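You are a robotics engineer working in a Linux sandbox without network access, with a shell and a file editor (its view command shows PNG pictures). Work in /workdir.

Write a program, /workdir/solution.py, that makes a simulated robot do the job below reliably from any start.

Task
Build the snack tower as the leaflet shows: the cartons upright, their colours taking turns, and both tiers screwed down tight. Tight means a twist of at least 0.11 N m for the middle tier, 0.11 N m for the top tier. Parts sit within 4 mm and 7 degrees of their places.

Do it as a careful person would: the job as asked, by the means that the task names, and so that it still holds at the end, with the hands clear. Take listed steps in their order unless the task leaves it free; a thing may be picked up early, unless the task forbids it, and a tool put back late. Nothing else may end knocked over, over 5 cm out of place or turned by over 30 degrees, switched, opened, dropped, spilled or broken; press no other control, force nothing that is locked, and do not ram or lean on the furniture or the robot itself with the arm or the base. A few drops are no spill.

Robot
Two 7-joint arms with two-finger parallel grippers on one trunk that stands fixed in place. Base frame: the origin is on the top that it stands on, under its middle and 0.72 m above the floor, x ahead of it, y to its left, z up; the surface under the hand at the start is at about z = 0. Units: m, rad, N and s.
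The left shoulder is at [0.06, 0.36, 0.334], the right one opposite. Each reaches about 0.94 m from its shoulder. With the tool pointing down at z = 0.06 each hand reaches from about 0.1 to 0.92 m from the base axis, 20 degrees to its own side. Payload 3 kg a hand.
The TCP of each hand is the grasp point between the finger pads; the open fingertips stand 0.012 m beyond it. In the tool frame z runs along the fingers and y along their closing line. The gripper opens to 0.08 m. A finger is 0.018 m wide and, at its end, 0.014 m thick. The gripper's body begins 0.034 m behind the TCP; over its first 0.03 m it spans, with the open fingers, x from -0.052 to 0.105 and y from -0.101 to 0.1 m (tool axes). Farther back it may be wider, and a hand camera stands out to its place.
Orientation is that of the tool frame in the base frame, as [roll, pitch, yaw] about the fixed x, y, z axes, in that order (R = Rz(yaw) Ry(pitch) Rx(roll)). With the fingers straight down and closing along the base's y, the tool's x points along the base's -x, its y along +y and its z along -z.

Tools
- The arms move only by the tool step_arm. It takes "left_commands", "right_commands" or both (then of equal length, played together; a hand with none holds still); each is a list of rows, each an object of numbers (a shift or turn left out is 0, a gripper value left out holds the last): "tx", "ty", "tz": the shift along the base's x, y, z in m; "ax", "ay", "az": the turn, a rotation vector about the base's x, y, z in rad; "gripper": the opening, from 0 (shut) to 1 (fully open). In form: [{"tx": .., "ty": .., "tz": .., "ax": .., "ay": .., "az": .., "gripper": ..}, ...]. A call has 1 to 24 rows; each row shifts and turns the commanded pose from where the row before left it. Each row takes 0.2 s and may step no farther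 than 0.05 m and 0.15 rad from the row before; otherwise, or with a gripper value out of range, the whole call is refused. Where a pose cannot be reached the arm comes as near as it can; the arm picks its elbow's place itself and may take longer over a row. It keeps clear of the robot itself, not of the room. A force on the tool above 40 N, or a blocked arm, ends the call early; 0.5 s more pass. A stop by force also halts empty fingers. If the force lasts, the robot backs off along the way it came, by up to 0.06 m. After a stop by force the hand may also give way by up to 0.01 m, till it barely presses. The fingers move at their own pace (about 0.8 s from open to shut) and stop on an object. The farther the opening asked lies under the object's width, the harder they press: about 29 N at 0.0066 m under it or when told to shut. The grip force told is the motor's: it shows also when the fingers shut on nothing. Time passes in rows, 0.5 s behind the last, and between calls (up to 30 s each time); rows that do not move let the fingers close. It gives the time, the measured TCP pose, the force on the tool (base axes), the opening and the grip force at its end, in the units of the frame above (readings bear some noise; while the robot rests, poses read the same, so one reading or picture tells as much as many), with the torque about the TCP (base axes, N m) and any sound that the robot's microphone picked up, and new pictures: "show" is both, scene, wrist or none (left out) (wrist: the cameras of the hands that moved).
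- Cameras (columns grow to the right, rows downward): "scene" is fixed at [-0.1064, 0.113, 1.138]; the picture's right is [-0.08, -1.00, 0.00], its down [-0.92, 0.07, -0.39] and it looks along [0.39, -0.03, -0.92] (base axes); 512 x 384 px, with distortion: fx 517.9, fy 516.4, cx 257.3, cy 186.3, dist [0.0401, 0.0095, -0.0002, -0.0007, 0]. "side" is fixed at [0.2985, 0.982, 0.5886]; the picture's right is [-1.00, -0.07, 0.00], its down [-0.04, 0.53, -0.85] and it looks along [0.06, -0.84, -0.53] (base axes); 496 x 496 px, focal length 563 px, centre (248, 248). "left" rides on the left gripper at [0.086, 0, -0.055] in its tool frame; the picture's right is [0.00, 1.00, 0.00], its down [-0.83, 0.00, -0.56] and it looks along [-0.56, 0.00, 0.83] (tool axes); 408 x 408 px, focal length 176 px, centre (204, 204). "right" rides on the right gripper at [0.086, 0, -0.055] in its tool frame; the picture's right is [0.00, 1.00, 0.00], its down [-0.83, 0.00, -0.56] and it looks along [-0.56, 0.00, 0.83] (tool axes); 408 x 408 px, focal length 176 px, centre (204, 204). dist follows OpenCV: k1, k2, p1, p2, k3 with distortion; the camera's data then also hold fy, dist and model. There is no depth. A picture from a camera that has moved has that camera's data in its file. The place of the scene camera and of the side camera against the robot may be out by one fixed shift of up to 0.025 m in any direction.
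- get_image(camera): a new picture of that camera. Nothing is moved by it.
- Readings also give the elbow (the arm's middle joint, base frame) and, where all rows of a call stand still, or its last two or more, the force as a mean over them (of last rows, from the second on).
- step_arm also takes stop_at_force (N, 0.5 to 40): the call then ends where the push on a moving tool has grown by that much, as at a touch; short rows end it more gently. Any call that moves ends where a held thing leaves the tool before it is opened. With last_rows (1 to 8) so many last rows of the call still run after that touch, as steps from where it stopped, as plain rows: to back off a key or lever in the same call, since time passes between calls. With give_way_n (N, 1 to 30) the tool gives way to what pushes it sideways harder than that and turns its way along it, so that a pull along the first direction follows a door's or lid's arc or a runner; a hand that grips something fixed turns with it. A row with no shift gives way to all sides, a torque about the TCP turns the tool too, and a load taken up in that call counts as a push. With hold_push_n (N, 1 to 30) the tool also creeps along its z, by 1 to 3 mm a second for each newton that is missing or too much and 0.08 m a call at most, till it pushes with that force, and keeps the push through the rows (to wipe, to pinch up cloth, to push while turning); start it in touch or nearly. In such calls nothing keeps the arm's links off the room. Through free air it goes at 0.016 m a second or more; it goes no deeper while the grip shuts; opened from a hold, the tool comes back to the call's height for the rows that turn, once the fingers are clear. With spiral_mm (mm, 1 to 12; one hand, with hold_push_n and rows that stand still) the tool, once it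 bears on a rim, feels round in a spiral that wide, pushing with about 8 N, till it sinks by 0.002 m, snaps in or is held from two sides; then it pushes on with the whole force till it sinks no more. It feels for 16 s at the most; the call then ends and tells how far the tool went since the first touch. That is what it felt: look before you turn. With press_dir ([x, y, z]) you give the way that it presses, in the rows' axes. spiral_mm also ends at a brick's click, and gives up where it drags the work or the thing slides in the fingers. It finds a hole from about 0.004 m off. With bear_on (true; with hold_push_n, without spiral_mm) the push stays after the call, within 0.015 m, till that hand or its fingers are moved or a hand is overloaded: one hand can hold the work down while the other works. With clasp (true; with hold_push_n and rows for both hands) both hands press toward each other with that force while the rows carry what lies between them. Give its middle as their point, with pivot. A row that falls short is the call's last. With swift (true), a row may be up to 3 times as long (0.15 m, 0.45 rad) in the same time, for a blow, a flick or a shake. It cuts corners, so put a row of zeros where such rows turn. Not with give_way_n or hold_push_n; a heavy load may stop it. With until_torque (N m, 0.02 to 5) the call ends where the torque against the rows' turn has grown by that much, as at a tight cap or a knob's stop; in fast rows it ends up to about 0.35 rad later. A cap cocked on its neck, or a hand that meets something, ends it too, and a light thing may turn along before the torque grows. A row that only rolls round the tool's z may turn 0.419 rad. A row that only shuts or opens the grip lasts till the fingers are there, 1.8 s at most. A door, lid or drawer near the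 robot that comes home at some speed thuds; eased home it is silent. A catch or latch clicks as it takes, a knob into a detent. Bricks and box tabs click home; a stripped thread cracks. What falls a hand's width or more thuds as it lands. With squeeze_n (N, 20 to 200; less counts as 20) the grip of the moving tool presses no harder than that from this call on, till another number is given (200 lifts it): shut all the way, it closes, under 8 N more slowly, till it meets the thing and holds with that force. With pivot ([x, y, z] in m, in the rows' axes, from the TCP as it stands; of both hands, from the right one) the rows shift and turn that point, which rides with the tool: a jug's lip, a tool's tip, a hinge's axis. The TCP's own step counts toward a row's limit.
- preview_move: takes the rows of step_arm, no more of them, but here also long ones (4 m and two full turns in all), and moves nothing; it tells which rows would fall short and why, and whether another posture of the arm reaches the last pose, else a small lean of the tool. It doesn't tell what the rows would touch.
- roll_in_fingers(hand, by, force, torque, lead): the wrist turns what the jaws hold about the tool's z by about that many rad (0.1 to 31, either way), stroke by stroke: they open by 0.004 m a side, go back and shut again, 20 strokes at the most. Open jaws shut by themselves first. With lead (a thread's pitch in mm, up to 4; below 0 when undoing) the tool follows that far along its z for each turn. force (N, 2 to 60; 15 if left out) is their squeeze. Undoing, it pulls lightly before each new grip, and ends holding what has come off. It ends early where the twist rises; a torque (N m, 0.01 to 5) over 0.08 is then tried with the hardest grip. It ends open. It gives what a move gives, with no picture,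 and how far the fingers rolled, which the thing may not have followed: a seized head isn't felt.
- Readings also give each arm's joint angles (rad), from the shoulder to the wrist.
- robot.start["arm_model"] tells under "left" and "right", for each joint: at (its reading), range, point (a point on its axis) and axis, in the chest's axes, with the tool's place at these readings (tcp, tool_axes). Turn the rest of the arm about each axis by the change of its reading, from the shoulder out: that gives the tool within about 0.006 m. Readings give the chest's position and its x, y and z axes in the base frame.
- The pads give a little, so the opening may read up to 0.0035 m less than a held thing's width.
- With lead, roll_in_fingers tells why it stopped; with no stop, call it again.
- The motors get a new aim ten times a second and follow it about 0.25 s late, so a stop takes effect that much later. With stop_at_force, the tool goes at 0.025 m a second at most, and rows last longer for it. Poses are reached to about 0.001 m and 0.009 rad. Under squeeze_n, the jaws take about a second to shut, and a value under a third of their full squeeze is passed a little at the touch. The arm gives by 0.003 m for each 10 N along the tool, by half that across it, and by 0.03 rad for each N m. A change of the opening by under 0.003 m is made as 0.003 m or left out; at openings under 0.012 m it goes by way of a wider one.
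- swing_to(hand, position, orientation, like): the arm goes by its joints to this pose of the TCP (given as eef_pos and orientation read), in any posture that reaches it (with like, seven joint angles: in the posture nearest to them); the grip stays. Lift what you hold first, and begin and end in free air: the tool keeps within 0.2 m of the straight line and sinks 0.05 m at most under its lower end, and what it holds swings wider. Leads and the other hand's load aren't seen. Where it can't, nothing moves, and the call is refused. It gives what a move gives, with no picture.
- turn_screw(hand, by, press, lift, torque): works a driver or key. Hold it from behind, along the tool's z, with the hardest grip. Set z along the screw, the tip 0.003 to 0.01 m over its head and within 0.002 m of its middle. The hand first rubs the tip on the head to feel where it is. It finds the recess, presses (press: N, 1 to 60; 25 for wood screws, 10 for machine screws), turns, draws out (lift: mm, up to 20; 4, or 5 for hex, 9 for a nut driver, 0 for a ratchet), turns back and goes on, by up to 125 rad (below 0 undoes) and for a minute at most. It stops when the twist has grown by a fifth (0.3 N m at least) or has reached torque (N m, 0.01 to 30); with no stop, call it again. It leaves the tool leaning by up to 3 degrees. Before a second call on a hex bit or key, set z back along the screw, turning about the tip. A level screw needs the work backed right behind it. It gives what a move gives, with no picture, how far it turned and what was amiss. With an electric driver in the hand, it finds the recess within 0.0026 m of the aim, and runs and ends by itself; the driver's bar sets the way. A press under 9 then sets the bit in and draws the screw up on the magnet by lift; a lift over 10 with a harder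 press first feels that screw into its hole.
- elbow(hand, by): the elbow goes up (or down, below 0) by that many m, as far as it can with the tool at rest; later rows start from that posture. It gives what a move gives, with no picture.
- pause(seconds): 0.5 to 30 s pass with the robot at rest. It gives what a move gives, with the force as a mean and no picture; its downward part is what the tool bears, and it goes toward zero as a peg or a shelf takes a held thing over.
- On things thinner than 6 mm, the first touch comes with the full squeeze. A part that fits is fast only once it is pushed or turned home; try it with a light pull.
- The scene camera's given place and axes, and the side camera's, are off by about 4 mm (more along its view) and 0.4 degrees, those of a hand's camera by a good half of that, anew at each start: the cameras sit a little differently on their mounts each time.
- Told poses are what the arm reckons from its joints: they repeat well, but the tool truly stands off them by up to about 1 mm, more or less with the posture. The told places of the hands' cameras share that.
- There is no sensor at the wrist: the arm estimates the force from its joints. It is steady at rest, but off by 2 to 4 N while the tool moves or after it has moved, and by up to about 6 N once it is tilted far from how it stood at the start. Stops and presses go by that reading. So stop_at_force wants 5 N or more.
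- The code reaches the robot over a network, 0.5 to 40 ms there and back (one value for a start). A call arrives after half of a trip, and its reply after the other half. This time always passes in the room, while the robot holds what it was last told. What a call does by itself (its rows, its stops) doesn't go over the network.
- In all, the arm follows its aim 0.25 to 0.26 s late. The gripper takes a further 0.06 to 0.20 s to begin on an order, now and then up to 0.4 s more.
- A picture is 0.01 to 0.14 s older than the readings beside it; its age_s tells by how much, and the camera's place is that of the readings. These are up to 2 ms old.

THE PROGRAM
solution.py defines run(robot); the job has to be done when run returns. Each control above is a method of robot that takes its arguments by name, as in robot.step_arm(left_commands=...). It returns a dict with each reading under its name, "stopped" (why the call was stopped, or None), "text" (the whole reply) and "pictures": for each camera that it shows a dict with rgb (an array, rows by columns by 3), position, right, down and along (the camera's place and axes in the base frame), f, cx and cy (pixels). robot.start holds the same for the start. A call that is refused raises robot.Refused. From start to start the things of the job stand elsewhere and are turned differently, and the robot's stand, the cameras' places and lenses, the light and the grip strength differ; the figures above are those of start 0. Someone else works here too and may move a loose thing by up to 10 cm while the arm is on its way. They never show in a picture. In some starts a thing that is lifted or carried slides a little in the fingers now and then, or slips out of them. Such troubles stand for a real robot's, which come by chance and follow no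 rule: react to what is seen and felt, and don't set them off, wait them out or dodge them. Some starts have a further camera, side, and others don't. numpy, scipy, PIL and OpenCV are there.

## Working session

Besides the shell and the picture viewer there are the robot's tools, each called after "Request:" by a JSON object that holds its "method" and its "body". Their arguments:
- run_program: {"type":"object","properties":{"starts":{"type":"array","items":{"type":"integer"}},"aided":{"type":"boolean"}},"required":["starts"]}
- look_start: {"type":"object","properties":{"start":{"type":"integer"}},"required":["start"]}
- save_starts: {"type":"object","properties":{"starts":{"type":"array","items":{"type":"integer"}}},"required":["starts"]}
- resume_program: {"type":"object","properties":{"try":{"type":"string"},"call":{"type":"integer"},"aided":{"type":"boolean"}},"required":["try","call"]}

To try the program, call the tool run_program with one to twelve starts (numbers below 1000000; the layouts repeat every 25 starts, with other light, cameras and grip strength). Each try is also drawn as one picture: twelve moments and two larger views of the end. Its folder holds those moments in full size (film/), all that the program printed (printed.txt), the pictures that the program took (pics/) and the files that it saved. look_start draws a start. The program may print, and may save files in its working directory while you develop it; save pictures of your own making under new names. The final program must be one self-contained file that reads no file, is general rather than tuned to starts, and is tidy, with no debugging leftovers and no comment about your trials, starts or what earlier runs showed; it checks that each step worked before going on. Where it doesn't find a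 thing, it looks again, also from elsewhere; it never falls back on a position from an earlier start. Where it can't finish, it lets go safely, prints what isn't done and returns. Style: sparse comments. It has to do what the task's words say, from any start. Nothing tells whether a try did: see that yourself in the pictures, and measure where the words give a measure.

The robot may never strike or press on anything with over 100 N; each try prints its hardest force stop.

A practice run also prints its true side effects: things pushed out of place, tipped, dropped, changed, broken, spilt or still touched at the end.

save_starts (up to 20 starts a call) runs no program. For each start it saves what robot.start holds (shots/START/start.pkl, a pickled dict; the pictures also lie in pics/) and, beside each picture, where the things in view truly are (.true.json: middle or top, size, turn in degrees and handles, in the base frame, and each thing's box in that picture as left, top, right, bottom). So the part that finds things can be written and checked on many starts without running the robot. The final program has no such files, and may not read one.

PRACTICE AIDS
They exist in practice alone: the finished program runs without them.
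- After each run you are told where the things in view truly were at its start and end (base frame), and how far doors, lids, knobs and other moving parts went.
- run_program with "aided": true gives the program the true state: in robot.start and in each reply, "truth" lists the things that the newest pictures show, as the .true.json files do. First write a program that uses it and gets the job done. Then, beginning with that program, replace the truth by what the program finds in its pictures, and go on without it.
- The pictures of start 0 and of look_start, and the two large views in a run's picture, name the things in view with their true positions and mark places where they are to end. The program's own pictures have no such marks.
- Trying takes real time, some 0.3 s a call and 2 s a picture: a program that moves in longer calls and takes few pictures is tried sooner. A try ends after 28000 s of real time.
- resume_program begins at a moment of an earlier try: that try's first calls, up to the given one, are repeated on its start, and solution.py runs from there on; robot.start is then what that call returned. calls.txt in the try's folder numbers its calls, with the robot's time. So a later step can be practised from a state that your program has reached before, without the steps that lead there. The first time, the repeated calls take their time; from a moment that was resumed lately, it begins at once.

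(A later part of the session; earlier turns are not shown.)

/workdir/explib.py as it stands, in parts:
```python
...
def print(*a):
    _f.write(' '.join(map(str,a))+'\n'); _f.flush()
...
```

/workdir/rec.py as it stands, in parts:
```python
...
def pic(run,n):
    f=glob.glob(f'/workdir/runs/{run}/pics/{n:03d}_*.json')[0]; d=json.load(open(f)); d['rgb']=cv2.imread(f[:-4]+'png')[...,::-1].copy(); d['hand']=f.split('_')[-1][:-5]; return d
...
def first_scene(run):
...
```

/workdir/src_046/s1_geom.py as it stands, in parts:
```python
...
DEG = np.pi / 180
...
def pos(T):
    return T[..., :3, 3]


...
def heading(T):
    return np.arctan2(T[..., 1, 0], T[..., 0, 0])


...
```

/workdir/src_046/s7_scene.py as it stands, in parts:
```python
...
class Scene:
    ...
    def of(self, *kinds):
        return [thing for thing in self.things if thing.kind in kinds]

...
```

```bash
cd /workdir && sed -n 1,230p src/s9_job.py
```

```text
# ---------------------------------------------------------------- the job

# Places over the table (x, y, z, yaw and tilt in degrees) from which both hands take their first look.
SURVEY = {'left': [(0.36, 0.52, 0.25, -25, 15), (0.48, 0.45, 0.27, -100, 15), (0.46, 0.27, 0.27, -170, 8),
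                   (0.38, 0.33, 0.25, -85, 25), (0.32, 0.17, 0.25, 0, 17), (0.45, 0.10, 0.27, 70, 17)],
          'right': [(0.33, -0.02, 0.25, 20, 15), (0.46, -0.10, 0.27, 95, 15), (0.45, -0.22, 0.27, 165, 5),
                    (0.42, -0.28, 0.27, 90, 0), (0.39, -0.30, 0.25, 5, 17), (0.36, -0.31, 0.23, -60, 25)]}
# How freely things other than cartons turn about the tool's axes between the pads.
SWAY = {'hoop': (0.05, 0.08, 0.03), 'middle': (0.02, 0.1, 0.2), 'top': (0.02, 0.1, 0.2)}
# The hoop's way over the cartons, far side first: its middle's shift from the hand, its rise and its dip.
HOOKING = ((0.016, 0.03, 12), (0.016, 0, 12), (0.004, 0, 12), (0, 0, 5), (0, -0.006, 3))
THREAD_TURN, TWIST = 6 * np.pi, 0.3
SLIPPED = 'left the tool'
MOST_MOVES, MOST_SECONDS = 260, 4000
NAMES = {**{kind: f'{kind} carton' for kind in CARTONS}, **{kind: f'{kind} tier (screwed tight)' for kind in TIERS}}


class Job:
    def __init__(self, robot):
        self.arms, self.scene = Arms(robot), Scene()
        self.hand, self.aim = 'left', None
        self.held = self.hold = self.settled_hold = self.grasp = None
        self.misses, self.bumped = 0, False

    # Moving

    def carried(self, hand):
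        load = moved(self.held.shape.solids, self.hold) if self.held and hand == self.hand else join()
        return join(hand_at(np.eye(4), self.arms.width(hand)), load)

    def space(self, hand):
        return Space(hand, self.scene.obstacles(self.held), self.arms.q(OTHER[hand]))

    def hop(self, q):
        """Swings to a posture close by or, if that would touch something, goes straight to its pose."""
        hand, ends = self.hand, np.array([self.arms.q(self.hand), q])
        space, carried = self.space(hand), self.carried(hand)
        if space.swings(*ends, carried, space.room(ends, carried, 0.002).min() - 0.002):
            self.arms.swing(hand, q)
        else:
            self.arms.arrive(hand, tool_at(hand, q),
                             self.arms.step({hand: tool_at(hand, q)}, 0.005, 0.05, stop_at_force=14))

    def route(self, hand, q):
        space = self.space(hand)
        if space.room(self.arms.q(hand)[None], self.carried(hand))[0] < 0.002:
            self.back_off(space)
        way = space.route(self.arms.q(hand), q, self.carried(hand))
        try:
            if way is None:
                raise Refusal('no free way')
            for via in way:
                self.arms.swing(hand, via)
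        except Refusal:
            self.back_off(space)
            raise

    def back_off(self, space):
        """Moves a hand a little way up, to the side on which there is most room, if that leaves it any."""
        def room(T):
            return space.room(eased(hand, self.arms.q(hand), T)[None], self.carried(hand), 0.08)[0]

        hand, shifts = space.hand, 0.04 * UP + 0.03 * np.vstack([0 * UP, around(6)[:, :3, 0]])
        tool = self.arms.tool(hand)
        goal = max(at(*shifts.T) @ tool, key=room)
        if room(goal) > min(room(tool), 0.01) and goal[2, 3] < 0.55:
            self.arms.step({hand: goal}, 0.005, stop_at_force=20)

    def park(self, hand):
        q = self.arms.q(hand)
        if np.abs(q - PARKED)[:6].max() > 0.15:
            self.route(hand, np.r_[PARKED[:6], np.clip(q[6], -1.8, 0.3)])

    def travel(self, hand, q):
        try:
            self.park(OTHER[hand])
        except Refusal:
            self.park(hand)
            self.park(OTHER[hand])
        self.hand = hand
        self.route(hand, q)

    def travel_to_any(self, options):
        for hand, q in itertools.islice(options, 4):
            with contextlib.suppress(Refusal):
                self.travel(hand, q)
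                break

    def descend(self, visit, T):
        """Goes down to a pose close to a visit's, slowly enough to stop at a touch."""
        arms, hand, above = self.arms, self.hand, self.arms.tool(self.hand)
        path = follow(hand, visit.q, T)
        q = eased(hand, visit.q, T) if path is None else path[-1]
        if follow(hand, arms.q(hand), T) is not None:
            if stopped := arms.step({hand: T}, 0.005, 0.05, stop_at_force=14):
                arms.step({hand: above}, 0.012)
                raise Setback(stopped)
        if np.abs(arms.q(hand) - q).max() > 0.25 or differ(arms.tool(hand), T, 0.003, 0.03):
            self.hop(q)

    def let_go(self, visit):
        self.arms.grip(self.hand, visit.opening)
        self.held = None
        self.arms.step({self.hand: self.arms.tool(self.hand) @ visit.back}, 0.012)
        rolled = (self.arms.q(self.hand) - visit.q)[6] * (visit.kind in TIERS)
        self.hop(np.r_[visit.empty_hover[:6], visit.empty_hover[6] + rolled])

    # Looking

    def survey(self):
        shots = {hand: [] for hand in HANDS}
        for places in zip(*SURVEY.values()):
            goals = [at(x, y, z) @ rz(yaw * DEG) @ ry(tilt * DEG) @ DOWN for x, y, z, yaw, tilt in places]
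            self.arms.step(dict(zip(SURVEY, goals)), 0.08, 0.25, swift=True)
            for hand in HANDS:
                shots[hand].append(self.arms.picture(hand))
        views = {hand: [view for _, view in shots[hand]] for hand in HANDS}
        every = views['left'] + views['right']
        for hand in HANDS:
            self.calibrate(hand, camera_skew([picture for picture, _ in shots[hand]], self.arms.width(hand)),
                           views[hand])
        self.scene.find_missing(every)
        small = [thing for thing in self.scene.things if thing.shape.radius < 0.15]
        for hand in HANDS * 2:
            self.calibrate(hand, inv(MOUNT) @ camera_twist(small, views[hand]) @ MOUNT @ self.arms.skew[hand],
                           views[hand])
        for thing in small:
            if not thing.seated:
                self.scene.refine(thing)
        self.scene.things = [thing for thing in self.scene.things if thing.quality > 0.55 or thing not in small]
        self.scene.find_missing(every)
        self.scene.far_edge = find_wall(every, self.scene.solids())
        with contextlib.suppress(Setback):
            self.park('right')
            self.search(every, 9)

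    def calibrate(self, hand, skew, views):
        self.arms.skew[hand] = skew
        for view in views:
            view.T = view.tool @ MOUNT @ skew

    def look(self, target=None, hand=None):
        """Takes a picture, checks the scene against it and measures the held thing and a target."""
        view = self.arms.picture(hand or self.hand)[1]
        if self.held:
            self.held.T = self.arms.tool(self.hand) @ self.hold
            if self.held.kind != 'lollipop':
                self.measure_hold(view)
                view.blockers = join(view.blockers, grown(self.held.solids, 0.002))
        if target:
            self.scene.refine(target, view)
        self.scene.check(view, self.held, target)
        return view

    def expect_no_change(self, changed=False):
        if changed or self.scene.in_doubt():
            raise Setback('things are not where they were')

    def look_at(self, points, weights, views):
        hands = [self.hand] if self.held else [self.hand, OTHER[self.hand]]
        carried = {hand: self.carried(hand) for hand in hands}
        self.travel_to_any(outlooks(self.scene.obstacles(self.held), carried, points, weights, views))
        return self.look()

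    def search(self, views, most):
        """Looks from ever other places, first where things were last, till none is missing."""
        scene = self.scene
        table = np.stack(mesh(np.arange(0.12, 0.66, 0.06),
                              scene.left_edge() - np.arange(0.03, TABLE_WIDTH, 0.06), [0.02]), 1)
        for _ in range(most):
            if not scene.missing():
                break
            lost = np.array([pos(raised(thing.T, 0.01)) for thing in scene.things if thing.doubted]).reshape(-1, 3)
            near = np.exp(-0.5 * (norm((table[:, None] - lost)[..., :2]) / 0.08) ** 2).sum(1)
            views = views + [self.look_at(np.vstack([table, lost]), np.r_[near + 0.01, np.full(len(lost), 5)], views)]
            if len(views) >= 3:
                scene.find_missing(views, self.held)
            if len(lost) and not scene.in_doubt():
                break
        scene.things = [thing for thing in scene.things
                        if not thing.doubted or thing.seated or thing.kind not in STEP_OF]
        for thing in scene.in_doubt():
            thing.doubted, thing.false_alarms = False, thing.false_alarms + 1

    def measure_hold(self, view):
        """Finds how the thing sits in the fingers: as it did, unless the picture clearly shows it slid."""
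        def fit(shape, T, shift, spin):
            to_base = np.kron(np.eye(2), axes(view.tool))
            weight = to_base @ spread_of((shift, 0.0005, shift), np.minimum(spin, sway)) @ to_base.T
            return fit_pose(shape, T, [view], others, (6, 4, 2.5, 1.5)[2 * (shift < 0.001):], T, weight) + (shape,)

        def merit(found):
            if thing.kind not in CARTONS:
                return found[1]
            slide = inv(view.tool) @ found[0] @ inv(self.settled_hold)
            unlikely = 10 * norm(pos(slide)) + lean(slide) / 4 + (found[1] < 0.3)
            return outline_share(shape, found[0], view, others) - unlikely

        thing, others, before = self.held, self.scene.solids(self.held), view.tool @ self.settled_hold
        sway = SWAY.get(thing.kind, (0.01, 0.1, 0.015))
        shapes = [thing.shape]
        if thing.kind == 'hoop':
            shapes = [squashed(thing.shape, inv(self.settled_hold), share) for share in np.linspace(0.68, 1, 21)]
        T, quality, shape = max((fit(shape, before, 0.0007, 0.02) for shape in shapes), key=lambda found: found[1])
        guesses = [T, view.tool @ self.hold]
        if quality < (0.7 if thing.kind in CARTONS else 0.55):
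            x, z, pitch = mesh([-0.006, 0, 0.006], [-0.006, 0, 0.006, 0.012], np.arange(-36, 37, 9) * DEG)
            guesses += list(view.tool @ at(x, 0, z) @ ry(pitch) @ self.settled_hold)
        slid = max((fit(shape, guess, 0.003, 0.2) for guess in guesses), key=merit)
        if slid[1] > 0.38 and merit(slid) > merit((T, quality)) + 0.09:
            T, quality = slid[:2]
            self.settled_hold = inv(view.tool) @ T
        thing.T, thing.quality = T if quality > 0.25 else before, quality
        self.hold = inv(view.tool) @ thing.T
        if thing.kind == 'hoop' and quality < 0.35:
            self.lose_held()
            raise Setback('the hoop is not in the hand')

    def lose_held(self):
        thing, self.held = self.held, None
        thing.lose(pos(self.arms.tool(self.hand) @ self.hold) * (1, 1, 0) + 0.02 * UP - pos(thing.T))

    # Handling

    def approach(self, thing, visit):
        """Brings the open fingers round a thing, looking twice on the way; gives the pose aimed at."""
        planned, self.aim = thing.T, (visit.hand, visit.tool)
```

```bash
cd /workdir && sed -n 230,553p src/s9_job.py
```

```text
        def aim():
            self.look(thing)
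            self.expect_no_change(differ(thing.T, planned, 0.005, 0.12))
            spin = rz(offset(thing.T, planned)[5] * (thing.kind in CARTONS or thing.kind == 'lollipop'))
            T = at(*pos(thing.T)) @ spin @ at(*-pos(planned)) @ visit.tool
            if clearance(hand_at(T[None], [visit.opening]), self.scene.obstacles(thing))[0] < 0:
                raise Setback('no room for the fingers')
            return T

        self.travel(visit.hand, visit.empty_hover)
        self.arms.grip(self.hand, visit.opening)
        self.descend(visit, aim() @ visit.back)
        T = aim()
        for _ in range(2):
            if self.arms.feel(self.hand, T @ visit.back, T) < 0.003:
                return T
        self.let_go(visit)
        thing.doubted = True
        raise Setback('the fingers met something')

    def close_on(self, thing, visit):
        gap = HOOP_GAP * (thing.kind == 'hoop')
        self.arms.grip(self.hand, gap, squeeze=200 if gap else 20)
        width = max(visit.grasp['width'], gap)
        if not max(width - 0.005, 0.001) < self.arms.width(self.hand) < width + 0.003 + visit.grasp['spare']:
            thing.doubted, thing.seated = True, False
            self.let_go(visit)
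            raise Setback('the grasp missed')

    def pick(self, move):
        thing, visit, grasp = move.thing, move.start, move.start.grasp.copy()
        grasp['T'], thing.seated = inv(thing.T) @ visit.tool, False
        T = self.approach(thing, visit)
        if thing.kind == 'lollipop' and grasp['width'] < HEAD:
            # The fingertips go right down to the ground, or they would ride over the thin stick.
            self.arms.step({self.hand: raised(T, -0.0018)}, 0.001, stop_at_force=6)
        self.close_on(thing, visit)
        tool = self.arms.tool(self.hand)
        self.held, self.grasp, self.misses = thing, squared_up(grasp) if thing.kind == 'hoop' else grasp, 0
        self.hold = self.settled_hold = at(*pos(inv(tool) @ T) * (1, 0, 1)) @ inv(self.grasp['T'])
        if thing.kind == 'hoop':
            tool = dipped(raised(tool, 0.001), tool, thing.T, -CANT)
            self.arms.step({self.hand: tool}, 0.01, 0.03)
        if stopped := self.arms.step({self.hand: visit.up @ tool}, 0.01):
            raise Setback(stopped)
        self.hop(visit.laden_hover)
        self.look()

    def plan_put(self):
        grasps = np.array([self.grasp, self.grasp])
        grasps['T'][0], grasps['cost'] = inv(self.hold), (0, 1)
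        source = InHand(self.hand, grasps[:2 - differ(self.hold @ self.grasp['T'], np.eye(4), 0.003, 0.1)])
        return self.scene.to_seat(self.held, source, 7 - self.misses ** 2 / 7) or self.scene.aside(self.held, source)

    def put(self, move):
        thing, visit, step = move.thing, move.end, STEP_OF[move.thing.kind]
        carrier = self.scene.carrier(thing.kind) if move.purpose == 'seat' else None
        planned, self.aim = carrier and carrier.T, (visit.hand, visit.tool)
        trial = rz(2.4 * self.misses)[:3, 0] * 0.0005 * max(self.misses - 1, 0)

        def aim():
            self.look(carrier)
            goal = carrier.T @ inv(planned) @ visit.T if carrier else visit.T
            if thing.kind not in CARTONS:
                goal = goal @ rz(heading(inv(goal) @ visit.tool @ self.hold))
            self.expect_no_change(differ(goal @ inv(self.hold), visit.tool, 0.007, 0.17))
            return at(*trial) @ raised(goal, 0.0007) @ inv(self.hold)

        self.travel(self.hand, visit.laden_hover)
        self.descend(visit, raised(aim(), visit.lift))
        entry = (step.entry - step.release if carrier else 0) + 0.005
        T = aim()
        if carrier and thing.kind == 'hoop':
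            self.hook(T @ self.hold)
        elif not self.arms.step({self.hand: raised(T, entry)}, 0.006):
            self.arms.feel(self.hand, raised(T, entry), T)
        self.look()
        short = max((thing.T - visit.T)[2, 3], (self.arms.tool(self.hand) - T)[2, 3] * (thing.kind != 'hoop'))
        if short > 0.0045 or lean(inv(visit.T) @ thing.T) > 0.17:
            self.misses += 1
            if carrier or self.misses < 10:
                self.arms.step({self.hand: raised(T, visit.lift)}, 0.01)
                raise Setback('it did not go in')
        if carrier and thing.kind in TIERS:
            self.held, thing.seated = None, True
            return self.screw(thing, visit)
        thing.T = raised(placed(thing.T, pos(T @ self.hold)),
                         visit.T[2, 3] - (T @ self.hold)[2, 3] - (step.release if carrier else 0))
        thing.views, thing.times_set_aside = [], thing.times_set_aside + (not carrier)
        thing.T = level(thing.T) if carrier else thing.T
        self.let_go(visit)
        if thing.kind == 'hoop' and not carrier:
            # Cartons that the hoop has held aslant may have sprung back.
            for other in self.scene.caught():
                other.lose()
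        return self.confirm_seat(thing, self.hand) if carrier else self.look(thing)

    def watch(self, visit, hole):
        """Holds a lollipop well above a hole and measures with the other hand's camera how it hangs there."""
        def look():
            arms.call('pause', seconds=0.5)
            seen = self.look(hand=watcher)
            self.expect_no_change()
            return seen

        arms, hand, watcher = self.arms, self.hand, OTHER[self.hand]
        high = eased(hand, visit.q, raised(visit.tool, hole[2] + STICK + 0.074 - visit.T[2, 3]))
        shown = raised(tool_at(hand, high), -0.012)
        arm = arm_solids(hand, np.array([visit.q, high, visit.laden_hover]), hand_at(np.eye(4), visit.opening))
        marks = np.vstack([hole + 0.002 * UP, apply(shown @ self.hold, np.outer([-STICK, -0.035, -HEAD], UP))])
        self.travel(hand, visit.laden_hover)
        arms.grip(watcher, 0.08)
        views, backgrounds = [], []
        for post in watch_postures(watcher, self.scene.obstacles(self.held), arm, marks):
            self.hop(visit.laden_hover)
            try:
                self.route(watcher, post)
            except Refusal:
                continue
            background = look()
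            self.hop(high)
            arms.step({hand: shown}, 0.006)
            if centre_on_hole(view := look(), hole):
                view.T = shown @ inv(arms.tool(hand)) @ view.T
                views, backgrounds = views + [view], backgrounds + [background]
        if len(views) < 2:
            self.scene.carrier('lollipop').doubted = True
            raise Refusal('the hole is not seen from two sides')
        found = fit_held_lollipop(shown @ self.hold, views, backgrounds)
        if found.quality < 0.8:
            raise Setback('the stick is not to be seen')
        self.hold = inv(shown) @ found.T

    def plant(self, move):
        arms, hand = self.arms, self.hand
        lollipop, visit, depth = move.thing, move.end, HOLE_DEPTH - STEP_OF['lollipop'].release
        self.aim, self.misses = (hand, visit.tool), self.misses + 1
        self.watch(visit, pos(raised(visit.T, depth - STICK)))
        T = visit.T @ rz(heading(inv(visit.T) @ visit.tool @ self.hold)) @ inv(self.hold)
        if differ(T, visit.tool, 0.007, 0.2):
            raise Setback('it hangs otherwise than thought')
        self.descend(visit, raised(T, visit.lift))
        for height in (0.008, 0.005, 0.003):
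            arms.step({hand: raised(T, depth + height)}, 0.005, 0.05)
        if arms.feel(hand, raised(T, depth), T) > 0.005:
            arms.step({hand: raised(T, visit.lift)}, 0.008)
            raise Setback('the stick did not go in')
        lollipop.T, lollipop.views = raised(T @ self.hold, depth - HOLE_DEPTH), []
        self.let_go(visit)
        self.confirm_seat(lollipop, OTHER[hand])

    def confirm_seat(self, thing, hand):
        """Looks at a thing that was let go over its seat; the hoop, and what isn't seen there, is sought afresh."""
        if thing.kind != 'hoop':
            view = self.look(thing, hand)
            if thing.kind in CARTONS and thing.quality < 0.68 and not thing.doubted:
                self.scene.refine(thing, self.look_at(pos(raised(thing.T, 0.025))[None], np.ones(1), [view]))
            if not thing.doubted:
                self.scene.try_seat(thing)
        if not thing.seated:
            thing.lose()

    def hook(self, goal):
        far = unit(pos(goal - goal @ inv(self.hold)) * (1, 1, 0))
        for shift, rise, dip in HOOKING:
            T = at(*shift * far + rise * UP) @ dipped(goal, goal @ inv(self.hold), goal, dip * DEG) @ inv(self.hold)
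            stopped = self.arms.step({self.hand: T}, 0.005, 0.05, stop_at_force=8)
            if stopped and SLIPPED not in stopped:
                break

    def screw(self, tier, visit):
        """Turns a gripped tier down in strokes till it resists with the full twist."""
        arms, hand, sense = self.arms, self.hand, SENSE[self.hand][6]
        first, last = np.sort(np.array([LOWEST[6], HIGHEST[6]]) * sense) + (0.3, -0.3)
        down, holds = pos(self.scene.carrier(tier.kind).T @ STEP_OF[tier.kind].seats[0] @ visit.grasp['T']), 0
        for _ in range(14):
            if last - arms.q(hand)[6] * sense < 0.5:
                tool, back = arms.tool(hand), (arms.q(hand)[6] * sense - first) // (np.pi / 6) * np.pi / 6
                arms.grip(hand, visit.grasp['width'] + 0.014)
                arms.play(hand, [{'az': back / 13}] * 13)
                arms.step({hand: at(*down[:2], tool[2, 3]) @ rz(heading(tool @ DOWN) + back) @ DOWN}, 0.01)
                self.close_on(tier, visit)
            before, brisk = arms.q(hand)[6] * sense, tier.turned < THREAD_TURN - 2.5
            arc = min(last - before, THREAD_TURN - 2 - tier.turned if brisk else 2.4)
            count = int(arc / (0.4 if brisk else 0.11)) + 1
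            stopped = arms.play(hand, [{'az': -arc / count}] * count, hold_push_n=4, until_torque=TWIST)
            tier.turned += arms.q(hand)[6] * sense - before
            holds = holds + 1 if 'torque' in str(stopped) else 0
            if holds == 2:
                tier.tight = tier.turned > THREAD_TURN - 4 or arms.tool(hand)[2, 3] < down[2] + 0.0015
                if tier.tight:
                    break
                # Resistance before the thread's end: ease the tier back so that it rights itself.
                arms.play(hand, [{'az': 0.1}] * 3)
                holds = 0
        self.let_go(visit)
        self.scene.settle_tier(tier, arms.picture(hand)[1])

    def tighten(self, move):
        self.approach(move.thing, move.start)
        self.close_on(move.thing, move.start)
        self.screw(move.thing, move.start)

    def push(self, move):
        T = self.approach(move.thing, move.start)
        way = pos(move.end.T - move.start.T)
        left = self.arms.feel(self.hand, T, at(*way + 0.004 * unit(way)) @ T, 10)
        self.scene.dead_ends.append(move.start.T)
        move.thing.lose(way - left * unit(way))
        self.arms.step({self.hand: at(*-0.004 * unit(way)) @ self.arms.tool(self.hand)}, 0.01)
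        self.let_go(move.end if left < norm(way) / 2 else move.start)

    def turn(self, move):
        self.approach(move.thing, move.start)
        self.arms.grip(self.hand, 0)
        move.thing.lose()
        self.let_go(move.start)

    def roll(self, move):
        T, way = self.approach(move.thing, move.start), pos(move.end.T - move.start.T)
        self.arms.feel(self.hand, T, raised(T, -0.006))
        self.arms.play(self.hand, [{'tz': -0.0015}] + [row(way / 12)] * 12, stop_at_force=20)
        move.thing.lose(way / 2)
        self.arms.step({self.hand: raised(self.arms.tool(self.hand), 0.006)}, 0.003)
        self.let_go(move.end)

    def rake(self, move):
        arms, hand, visit = self.arms, move.end.hand, move.end
        self.pick(move)
        self.travel(hand, visit.laden_hover)
        self.look()
        self.expect_no_change()
        T, stroke = visit.T @ inv(self.hold), at(*move.stroke)
        self.descend(visit, raised(T, visit.lift))
        arms.feel(hand, raised(T, visit.lift), T)
        arms.feel(hand, T, stroke @ T)
        arms.step({hand: raised(arms.tool(hand), visit.lift)}, 0.01)
        for thing in self.scene.loose():
            thing.doubted = thing is not self.held and norm(pos(thing.T - visit.T)) < 0.15

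    def set_down(self):
        """Lowers the held thing, however it hangs, till it touches, if possible at a free spot, and lets go."""
        arms, hand = self.arms, self.hand
        options = [(min(cost, 9) + awkwardness(q), q) for spot, cost in zip(*self.scene.free_spots(self.held))
                   for T in at(*spot + 0.2 * UP) @ around(8) @ DOWN @ at(*-pos(self.hold)[:2])
                   for q in postures(hand, T)[:1]]
        self.travel_to_any((hand, q) for _, q in sorted(options, key=lambda option: option[0]))
        tool = arms.tool(hand)
        arms.feel(hand, tool, raised(tool, 0.025 - tool[2, 3]))
        arms.grip(hand, arms.width(hand) + 0.015)
        self.lose_held()
        arms.step({hand: tool}, 0.02)

    def advance(self):
        """Does the next piece of work; tells whether there was any that could be done."""
        scene = self.scene
        if scene.in_doubt() or self.bumped:
            self.bumped = False
            self.search([], 9)
            return True
        if self.held:
            move = self.plan_put()
            if not move:
                self.set_down()
            elif (move.purpose, move.thing.kind) == ('seat', 'lollipop'):
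                self.plant(move)
            else:
                self.put(move)
            return True
        if not (scene.due() and scene.of('base')):
            self.search([], 14)
        move = scene.due() and scene.of('base') and scene.next_move()
        if move:
            (self.pick if move.purpose in ('seat', 'aside') else getattr(self, move.purpose))(move)
            # Should the same have to be done again, it is better done otherwise.
            scene.mishaps += [self.aim] * (move.purpose != 'seat')
        return bool(move)

    def build(self):
        scene, stalls = self.scene, []
        self.survey()
        for _ in range(MOST_MOVES):
            stuck = stalls.count(len(scene.tower())) > 3 or self.arms.reading['time_s'] > MOST_SECONDS
            if stuck or not (scene.step() or scene.in_doubt()):
                break
            try:
                if not self.advance():
                    stalls.append(len(scene.tower()))
                    scene.start_afresh()
            except Setback as setback:
                self.recover(setback)

    def recover(self, setback):
        scene, slipped = self.scene, SLIPPED in str(setback)
        self.bumped = str(setback).startswith('stopped') and not slipped
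        if self.aim:
            scene.mishaps += [self.aim] * (3 if self.bumped or isinstance(setback, Refusal) else 1)
        if self.held and (slipped or self.arms.width(self.hand) < 0.5 * self.grasp['width']):
            self.lose_held()
        for thing in scene.loose([*CARTONS, 'lollipop']) * (not self.held):
            scene.try_seat(thing)
        if self.bumped:
            for thing in scene.loose():
                thing.doubted = thing is not self.held and norm(pos(thing.T - self.arms.tool(self.hand))[:2]) < 0.22

    def finish(self):
        with contextlib.suppress(Setback):
            if self.held:
                self.set_down()
        for hand in (self.hand, OTHER[self.hand]):
            with contextlib.suppress(Setback):
                self.park(hand)
        left = [f'{self.scene.undone(kind)} x {NAMES.get(kind, kind)}' for kind in STEP_OF if self.scene.undone(kind)]
        print('Not done: ' + ', '.join(left) if left else 'The snack tower is built.')


def run(robot):
    job = Job(robot)
    try:
        job.build()
    except Exception as error:
        print(f'The work had to stop: {error!r}')
    job.finish()
```

```bash
cd /workdir && cat rec.py pv.py; cat d702.py | head -50; ls runs/046_start817/pics | grep png | tail -90 | tr '\n' ' '; sed -n 695,735p runs/046_start817/calls.txt | cut -c1-200; ls runs/046_start817
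```

```text
from dev import *
import json
def pic(run,n):
    f=glob.glob(f'/workdir/runs/{run}/pics/{n:03d}_*.json')[0]; d=json.load(open(f)); d['rgb']=cv2.imread(f[:-4]+'png')[...,::-1].copy(); d['hand']=f.split('_')[-1][:-5]; return d
def pview(run,n,w,skew):
    p=pic(run,n); v=View(p,join(),skew[p['hand']]); v.blockers=join(moved(grown(hand_solids(w)[:6],.002),v.tool),BARE_FEET); v.n=n; v.hand=p['hand']; return v
def first_scene(run):
    ns=sorted(int(os.path.basename(f)[:3]) for f in glob.glob(f'/workdir/runs/{run}/pics/*.json'))[4:]
    ns=[n for n in sorted(set(int(os.path.basename(f).split('_')[0]) for f in glob.glob(f'/workdir/runs/{run}/pics/*.json'))) if n][:12]
    skew={h:camera_skew([pic(run,n) for n in ns if pic(run,n)['hand']==h],.08) for h in HANDS}
    V=[pview(run,n,.08,skew) for n in ns]; sc=Scene(); sc.find_missing(V)
    small=[t for t in sc.things if t.shape.radius<.15]
    for h in HANDS*2:
        W=[v for v in V if v.hand==h]; skew[h]=inv(MOUNT)@camera_twist(small,W)@MOUNT@skew[h]
        for v in W: v.T=v.tool@MOUNT@skew[h]
    for t in small: sc.refine(t)
    sc.find_missing(V); sc.far_edge=find_wall(V,sc.solids()); return sc,skew
import sys,glob,cv2,numpy as np
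run=sys.argv[1]; ims=[]
for n in sys.argv[2:]:
    f=glob.glob(f'/workdir/runs/{run}/pics/{int(n):03d}_*.png')[0]; im=cv2.imread(f); cv2.putText(im,n,(4,18),0,.6,(0,255,255),2); ims.append(im)
c=4 if len(ims)>6 else 3
while len(ims)%c: ims.append(0*ims[0])
cv2.imwrite('/workdir/v/a.png',np.vstack([np.hstack(ims[i:i+c]) for i in range(0,len(ims),c)]))
from rec import *
run='043_start702'
L,skew,fe=pickle.load(open('/tmp/s702.pkl','rb'))
sc=Scene(); sc.far_edge=fe
sc.things=[Thing(k,T) for k,T in L if k not in('red','teal','hoop')]
base=sc.of('base')[0]
seats=base.T@STEPS[0].seats
k0=np.argmax(seats[:,0,3])
for i,s in enumerate(seats):
    t=Thing('teal' if (i-k0)%2==0 else 'red',s); t.seated=True; sc.things.append(t)
C=sc.things[-6:]
def rel(T,s):
    e=inv(s)@T; return np.round(pos(e)*1000,1),np.round(Rotation.from_matrix(axes(e)).as_rotvec()/DEG,1)
if __name__=='__main__':
    V=[pview(run,n,.034,skew) for n in (367,369,380,385,399,401,403,405)]
    T,q=fit_pose(base.shape,base.T,V,sc.solids(base),(7,4,2.5,1.5),weight=LEVEL); print('base',rel(T,base.T),q)
    sc.set_pose(base,T)
    for t in C:
        s=t.T
        best=max((fit_pose(t.shape,s@at(z=-.044)@rx(a*DEG)@at(z=.044),V,sc.solids(t),(5,4,2.5,1.5),weight=LOOSE) for a in (0,10)),key=lambda f:f[1])
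        print(t.kind,pos(s),rel(best[0],s),best[1]); t.T=best[0]
    ims=[]
    for n,w in ((357,.038),(360,.038),(371,.038),(373,.038)):
        v=pview(run,n,w,skew); ims.append(overlay(v,[(t.shape,t.T) for t in C+[base]],2,others=sc.solids()))
        print(n,rel(v.tool,C[k0].T), axes(inv(C[k0].T)@v.tool)[:,2], axes(v.tool)[:,2])
    save('a',grid(ims,2))
735_left.png 742_right.png 746_right.png 751_right.png 756_right.png 761_right.png 765_right.png 774_right.png 777_left.png 779_left.png 782_left.png 784_left.png 786_left.png 790_left.png 792_left.png 794_left.png 796_left.png 798_left.png 800_left.png 803_left.png 806_left.png 809_left.png 812_left.png 816_left.png 818_left.png 820_left.png 824_right.png 827_right.png 829_right.png 832_right.png 835_right.png 838_right.png 840_right.png 842_right.png 846_right.png 850_right.png 853_right.png 855_right.png 858_right.png 862_right.png 865_right.png 867_right.png 870_right.png 873_right.png 875_right.png 878_right.png 880_right.png 882_right.png 884_right.png 886_right.png 889_right.png 892_right.png 895_right.png 899_right.png 902_right.png 904_right.png 907_right.png 910_right.png 913_right.png 917_right.png 919_right.png 921_right.png 923_right.png 927_left.png 932_left.png 934_left.png 937_left.png 939_left.png 942_left.png 944_left.png 947_left.png 949_left.png 951_left.png 953_left.png 955_left.png 957_left.png 959_left.png 962_left.png 966_left.png 969_left.png 973_left.png 977_left.png 979_left.png 983_left.png 987_left.png 990_left.png 992_left.png 994_left.png 996_left.png 998_left.png 695 1094.8 s get_image
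696 1095.8 s swing_to
697 1098.8 s swing_to
698 1101.3 s swing_to
699 1102.3 s pause
700 1102.4 s get_image
701 1103.3 s swing_to
702 1104.4 s step_arm
703 1105.4 s pause
704 1105.5 s get_image
705 1108.6 s step_arm
706 1110.0 s step_arm
707 1110.7 s step_arm
708 1111.4 s step_arm
709 1113.5 s step_arm
710 1114.4 s step_arm
711 1115.5 s step_arm
712 1116.7 s swing_to
713 1116.7 s get_image
714 1119.0 s swing_to
715 1121.7 s swing_to
716 1121.7 s get_image
717 1128.1 s swing_to
718 1128.2 s get_image
719 1130.5 s swing_to
720 1132.5 s swing_to
721 1132.5 s get_image
722 1137.5 s swing_to
723 1137.5 s get_image
724 1143.5 s swing_to
725 1143.6 s get_image
726 1148.8 s swing_to
727 1151.4 s swing_to
728 1151.4 s get_image
729 1156.7 s swing_to
730 1156.7 s get_image
731 1165.0 s swing_to
732 1165.0 s get_image
733 1169.1 s swing_to
734 1169.2 s get_image
735 1178.2 s swing_to
calls.txt
film
film.png
pics
printed.txt
solution.py
```

```bash
cd /workdir && export OMP_NUM_THREADS=1 && python pv.py 046_start817 765 774 777 779 782 784 786 790 792 794 796 798; cat hooks.py | head -120; cat build.py
```

```text
# ---- development hooks
import os as _os, time as _time, pickle as _pickle, traceback as _tb
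np.set_printoptions(precision=4, suppress=True, linewidth=200)
_f = open('out.txt', 'w'); _J = []; _N = [0, 0]; _T0 = _time.time()
def _log(*a):
    _f.write(' '.join(map(str, a)) + '\n'); _f.flush()
def _mm(v): return '(' + ' '.join(f'{x*1000:.1f}' for x in v[:3]) + ('|' + ' '.join(f'{x/DEG:.1f}' for x in v[3:]) if len(v) > 3 else '') + ')'
def _centre(t): return apply(t.T, np.array([{'base': (0, 0, .062), 'middle': (0, 0, .039), 'top': (0, 0, .0175), 'hoop': (0, -.0066, .011), 'lollipop': (0, 0, -.0275)}.get(t.kind, (0, 0, 0))], float))[0]
def _err(t):
    c = [g for g in (_J[0].arms.reading.get('truth') or []) if t.kind in g['name'] and 'centre' in g]
    if not c: return ''
    g = min(c, key=lambda g: norm(_centre(t) - g['centre'])); return f"err{_mm(_centre(t) - g['centre'])} tilt {lean(t.T)/DEG:.1f}/{g.get('tilt')}"
def _wrap(cls, name, before=None, after=None):
    old = getattr(cls, name)
    def new(self, *a, **k):
        t0 = _time.process_time(); m = before(self, *a, **k) if before else None
        r = old(self, *a, **k)
        if after: after(self, r, m, _time.process_time() - t0, *a, **k)
        return r
    setattr(cls, name, new)
def _call(self, r, m, dt, name, **k):
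    _N[0] += 1; R = self.reading
    if name == 'get_image': return
    h = k.get('hand') or ('left' if 'left_commands' in k else 'right')
    if name == 'swing_to': x = f"dq {np.abs(self.q(h) - k['like']).max():.2f} e{_mm(pos(self.told(h)) - k['position'])} q{self.q(h).round(1)}"
    elif name == 'step_arm':
        rows = k[h + '_commands']; w = np.array([sum(r_.get(n, 0) for r_ in rows) for n in ('tx', 'ty', 'tz', 'ax', 'ay', 'az')])
        x = f"n{len(rows)} " + (f"g{rows[0]['gripper']*80:.1f}" if 'gripper' in rows[0] else f"by{_mm(w)}") + f" e{_mm(offset(self.told(h), nudged(m[h], w)))} F{R[h + '_ft_force']} Tz {R[h + '_torque'][2]}"
    else: x = str(k)
    _log(f"   {_N[0]} {R['time_s']} {name[:4]} {h[0]} {x} z{R[h+'_eef_pos'][2]*1000:.1f} w{self.width(h)*1000:.1f}", ('STOP ' + r[10:70]) if r else '')
_c0 = Arms.call
def _c1(self, name, **k):
    try: return _c0(self, name, **k)
    except Refusal as e: _log('   REFUSED', np.round(k.get('like', 0), 2), str(e)[22:200]); raise
Arms.call = _c1
_wrap(Arms, 'call', lambda s, *a, **k: {h: s.told(h) for h in HANDS}, _call)
def _pic(self, r, m, dt, hand):
    _N[1] += 1; r[1].n = _N[1]; r[1].truth = self.reading.get('truth')
    _pickle.dump(dict(pic=r[0], hand=hand, state={k: v for k, v in self.reading.items() if k != 'pictures'}, blockers=r[1].blockers, skew=self.skew[hand]), open(f'v{_N[1]}.pkl', 'wb'))
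_wrap(Arms, 'picture', None, _pic)
def _snap(tag):
    j = _J[0]
    _pickle.dump(dict(things=[dict({k: v for k, v in vars(t).items() if k not in ('views', 'shape')}, views=[v.n for v in t.views], held=t is j.held) for t in j.scene.things], skew=j.arms.skew, hold=j.hold, grasp=j.grasp, hand=j.hand, mishaps=j.scene.mishaps, far_edge=j.scene.far_edge or .735, q={h: j.arms.q(h) for h in HANDS}), open(f'{tag}.pkl', 'wb'))
def _look(self, r, m, dt, target=None, hand=None):
    o = [f'  look v{r.n} {dt:.1f}s']
    if self.held: o.append(f"hold q{self.held.quality:.2f} {_mm(offset(self.hold @ self.grasp['T'], np.eye(4)))} {_err(self.held)};")
    if target: o.append(f"{target.kind} q{target.quality:.2f} d{_mm(offset(target.T, m))} {_err(target)};")
    o += [f'DOUBT {t.kind}{pos(t.T).round(2)}' for t in self.scene.things if t.doubted]
    _log(*o); _snap(f's{r.n}')
_wrap(Job, 'look', lambda s, target=None, hand=None: target and target.T, _look)
def _mv(m): return 'None' if not m else f"{m.purpose} {m.thing.kind}{pos(m.thing.T).round(3)} lean {lean(m.thing.T)/DEG:.0f} -> {pos(m.end.T).round(3)} lean {lean(m.end.T)/DEG:.0f} {m.end.hand} cost {m.cost:.1f} w{m.end.grasp['width']*1000:.0f} tilt " + (f"{180-lean(m.start.tool)/DEG:.0f}/" if not isinstance(m.start, InHand) else '') + f"{180-lean(m.end.tool)/DEG:.0f}"
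_wrap(Scene, 'next_move', None, lambda s, r, m, dt: _log('MOVE', _mv(r), f'[{dt:.1f}s] real {_time.time()-_T0:.0f}'))
_wrap(Job, 'plan_put', None, lambda s, r, m, dt, *a, **k: _log(' PUT', _mv(r), f'[{dt:.1f}s]'))
_wrap(Scene, 'find_missing', lambda s, *a, **k: list(s.things), lambda s, r, m, dt, *a, **k: (_log(f' FOUND [{dt:.1f}s]', *[f'{t.kind}{pos(t.T).round(2)} q{t.quality:.2f}' + ' seated' * t.seated for t in s.things if t not in m], 'missing', s.missing()), _snap(f'f{_N[1]}')))
_wrap(Scene, 'try_seat', lambda s, t: t.T, lambda s, r, m, dt, t: t.seated and _log(' SEATED', t.kind, _mm(offset(m, t.T))))
_fhl = fit_held_lollipop
def fit_held_lollipop(T, v, b):
    F = _fhl(T, v, b); R = F.T; s = _J[0]; s.held.T = R; t = s.arms.reading.get('truth'); s.arms.reading['truth'] = v[-1].truth
    _log(f"  stick {[x.n for x in v + b]} d{_mm(offset(R, T))} q{F.quality:.2f} tip{_mm(pos((R - T) @ at(z=-STICK)))} shifts {[_mm(pos(x.T - x.tool @ MOUNT @ s.arms.skew[OTHER[s.hand]])) for x in v]} {_err(s.held)}"); [_snap(f's{x.n}') for x in v]; s.arms.reading['truth'] = t
    return F
_adv = Job.advance
def _advance(self):
    if _os.path.exists('/workdir/STOP') or _time.time() - _T0 > _LIMIT: raise RuntimeError('dev time limit')
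    try: return _adv(self)
    except Setback as e: _log('SETBACK', e); raise
_bld = Job.build
def _build(self):
    try: _bld(self)
    except Exception: _log('CRASH', _tb.format_exc()); raise
Job.build = _build
Job.advance = _advance
_wrap(Job, '__init__', lambda s, r: _J.append(s))
_run = run
def run(robot):
    try: _run(robot)
    except Exception: _log('CRASH', _tb.format_exc()); print('CRASH', _tb.format_exc()[-300:])
    _snap('end'); _log('END', [t.kind for t in _J[0].scene.tower()], f'real {_time.time()-_T0:.0f} cpu {_time.process_time():.0f}')
def _restore(robot, run, tag):
    j = Job(robot); d = _pickle.load(open(f'/workdir/runs/{run}/{tag}.pkl', 'rb'))
    for t in d['things']:
        th = Thing(t['kind'], t['T']); th.__dict__.update({k: v for k, v in t.items() if k != 'held'}); th.tight |= th.kind not in TIERS; th.views = []; j.scene.things.append(th)
        if t['held']: j.held = th
    j.scene.far_edge = d.get('far_edge', .735); j.arms.skew, j.hold, j.settled_hold, j.grasp, j.hand = d['skew'], d['hold'], d['hold'], d['grasp'], d['hand']
    for h in HANDS: j.arms.picture(h)
    return j
def _tr(j, name): return [(t['centre'], t.get('tilt'), t.get('yaw'), t.get('foot_top_z')) for t in j.arms.reading['truth'] if name in t['name']]
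_hop = Job.hop
def _hop1(self, q):
    n = _N[0]; old = Arms.swing; used = []
    Arms.swing = lambda s, *a, **k: (used.append(1), old(s, *a, **k))[1]
    try: _hop(self, q)
    finally:
        Arms.swing = old
        if not used: _log('  STRAIGHT hop')
Job.hop = _hop1
import glob,sys
s=''.join(open(f).read() for f in sorted(glob.glob('/workdir/src/s[0-9]*.py')))
if len(sys.argv)>1: s+=open('/workdir/hooks.py').read()+f'_LIMIT = {sys.argv[1]}\n'
if len(sys.argv)>2: s+=f"_und = Scene.undone\nScene.undone = lambda s, k: 0 if {dict(quick='k in CARTONS or k == chr(104)+chr(111)*2+chr(112)',nolol='k[:3] == chr(108)+chr(111)+chr(108)')[sys.argv[2]]} else _und(s, k)\n"
open('/workdir/solution.py','w').write(s); compile(s,'solution.py','exec'); print(len(s.splitlines()),'lines')
```

View /workdir/v/a.png

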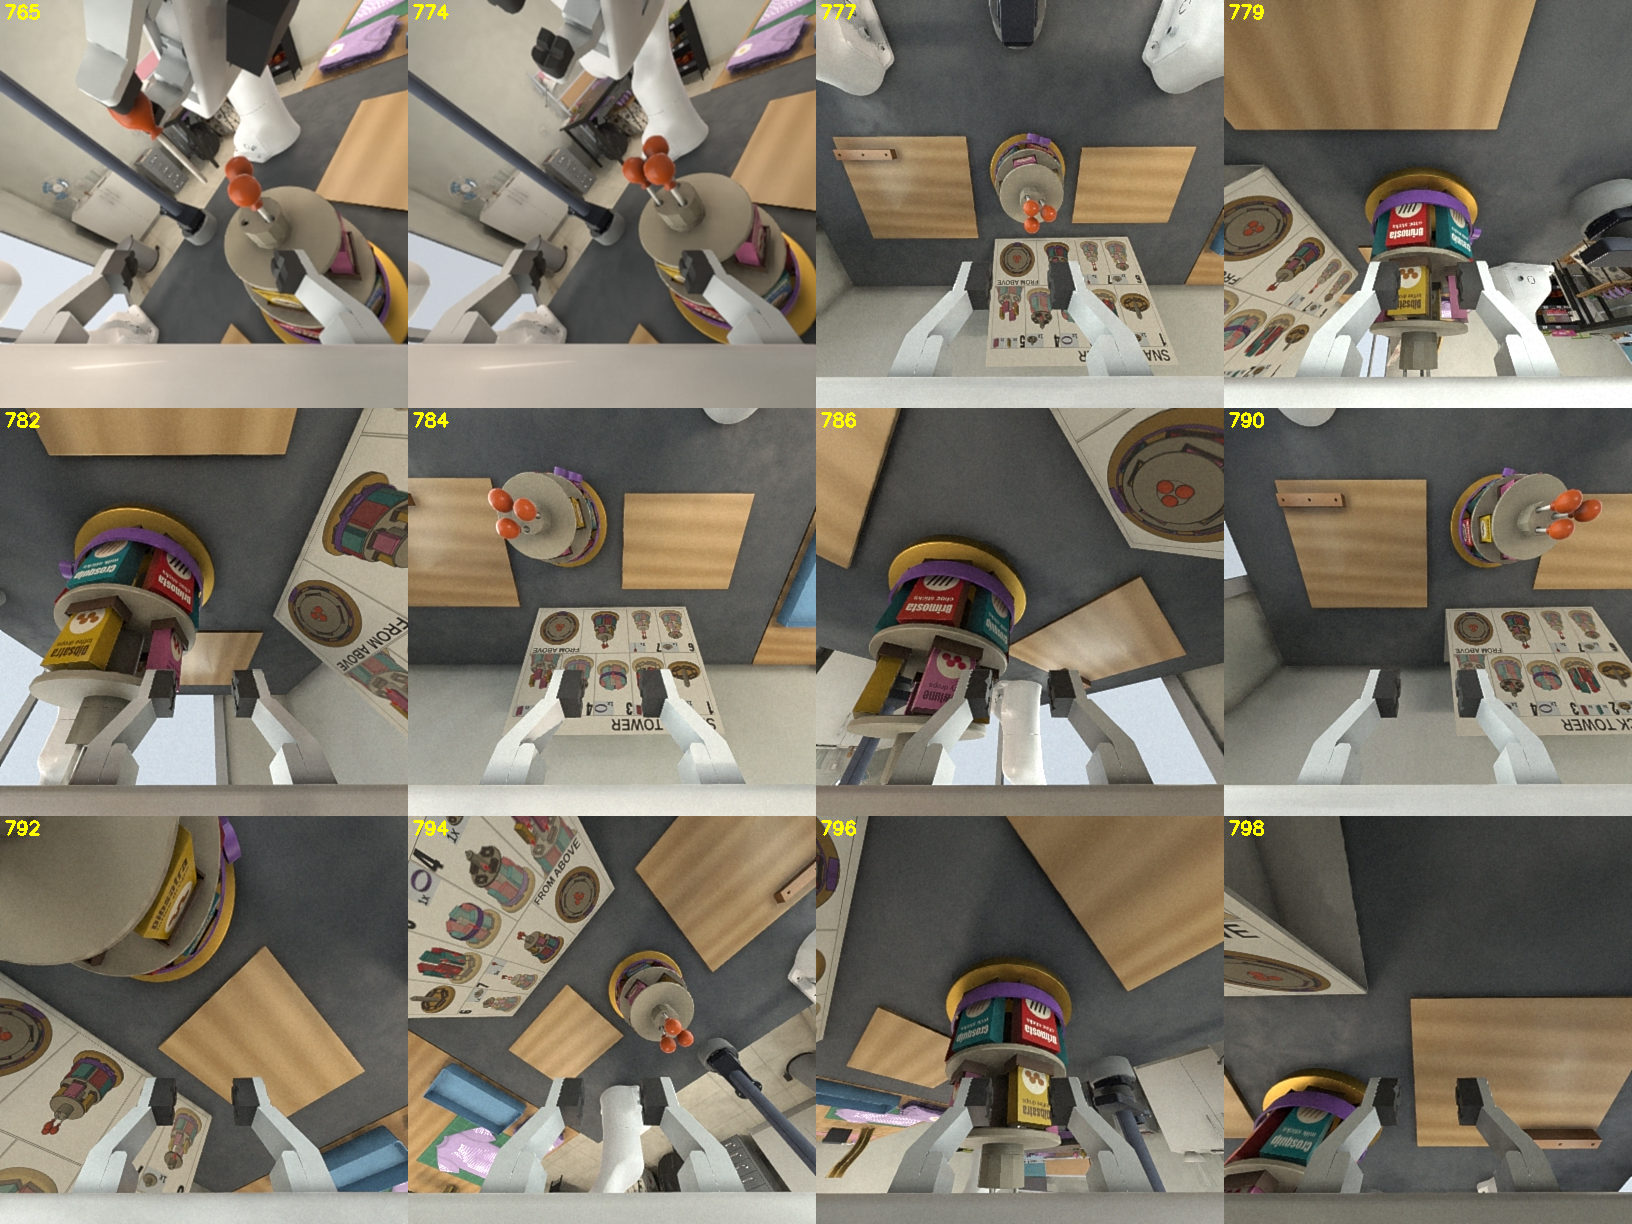

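```bash
cd /workdir && export OMP_NUM_THREADS=1 && cat > d817.py <<'E'
from rec import *
run='046_start817'
sc,skew=first_scene(run)
pickle.dump(([(t.kind,t.T) for t in sc.things],skew,sc.far_edge),open('/tmp/s817.pkl','wb'))
for n in (761,765,774): p=pic(run,n); print(n,p['position'],p['along'],p.get('age_s'))
b=sc.of('base')[0]; print(pos(b.T),heading(b.T)/DEG)
E
time python d817.py; python - <<'E'
import cv2,numpy as np
r='/workdir/runs/046_start817/pics/'
a,b=[cv2.resize(cv2.imread(r+f'{n}_right.png'),None,fx=2,fy=2) for n in (765,774)]
cv2.imwrite('/workdir/v/a.png',np.hstack([a,cv2.addWeighted(a,.5,b,.5,0)]))
E
ls runs/046_start817/pics | grep png | sort -n | sed -n 95,140p | tr '\n' ' '
```

```text
761 [0.412, -0.0482, 0.3404] [-0.8005, 0.2154, -0.5592] 0.022
765 [0.412, -0.0482, 0.3404] [-0.8005, 0.2155, -0.5592] 0.023
774 [0.412, -0.0481, 0.3403] [-0.8007, 0.2152, -0.5591] 0.025
[0.3127 0.0024 0.    ] 85.7226945958128
313_right.png 316_right.png 322_right.png 325_right.png 327_right.png 329_right.png 334_left.png 336_left.png 342_left.png 345_left.png 348_left.png 354_left.png 359_left.png 361_left.png 364_left.png 367_left.png 369_left.png 374_left.png 377_left.png 380_left.png 383_left.png 387_left.png 391_left.png 393_left.png 398_left.png 404_left.png 406_left.png 409_left.png 437_left.png 440_left.png 442_left.png 447_left.png 449_left.png 451_left.png 454_left.png 459_left.png 462_left.png 464_left.png 469_left.png 471_left.png 473_left.png 476_left.png 480_left.png 485_left.png 487_left.png 492_left.png 
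real	0m13.984s
user	0m12.569s
sys	0m0.432s
```

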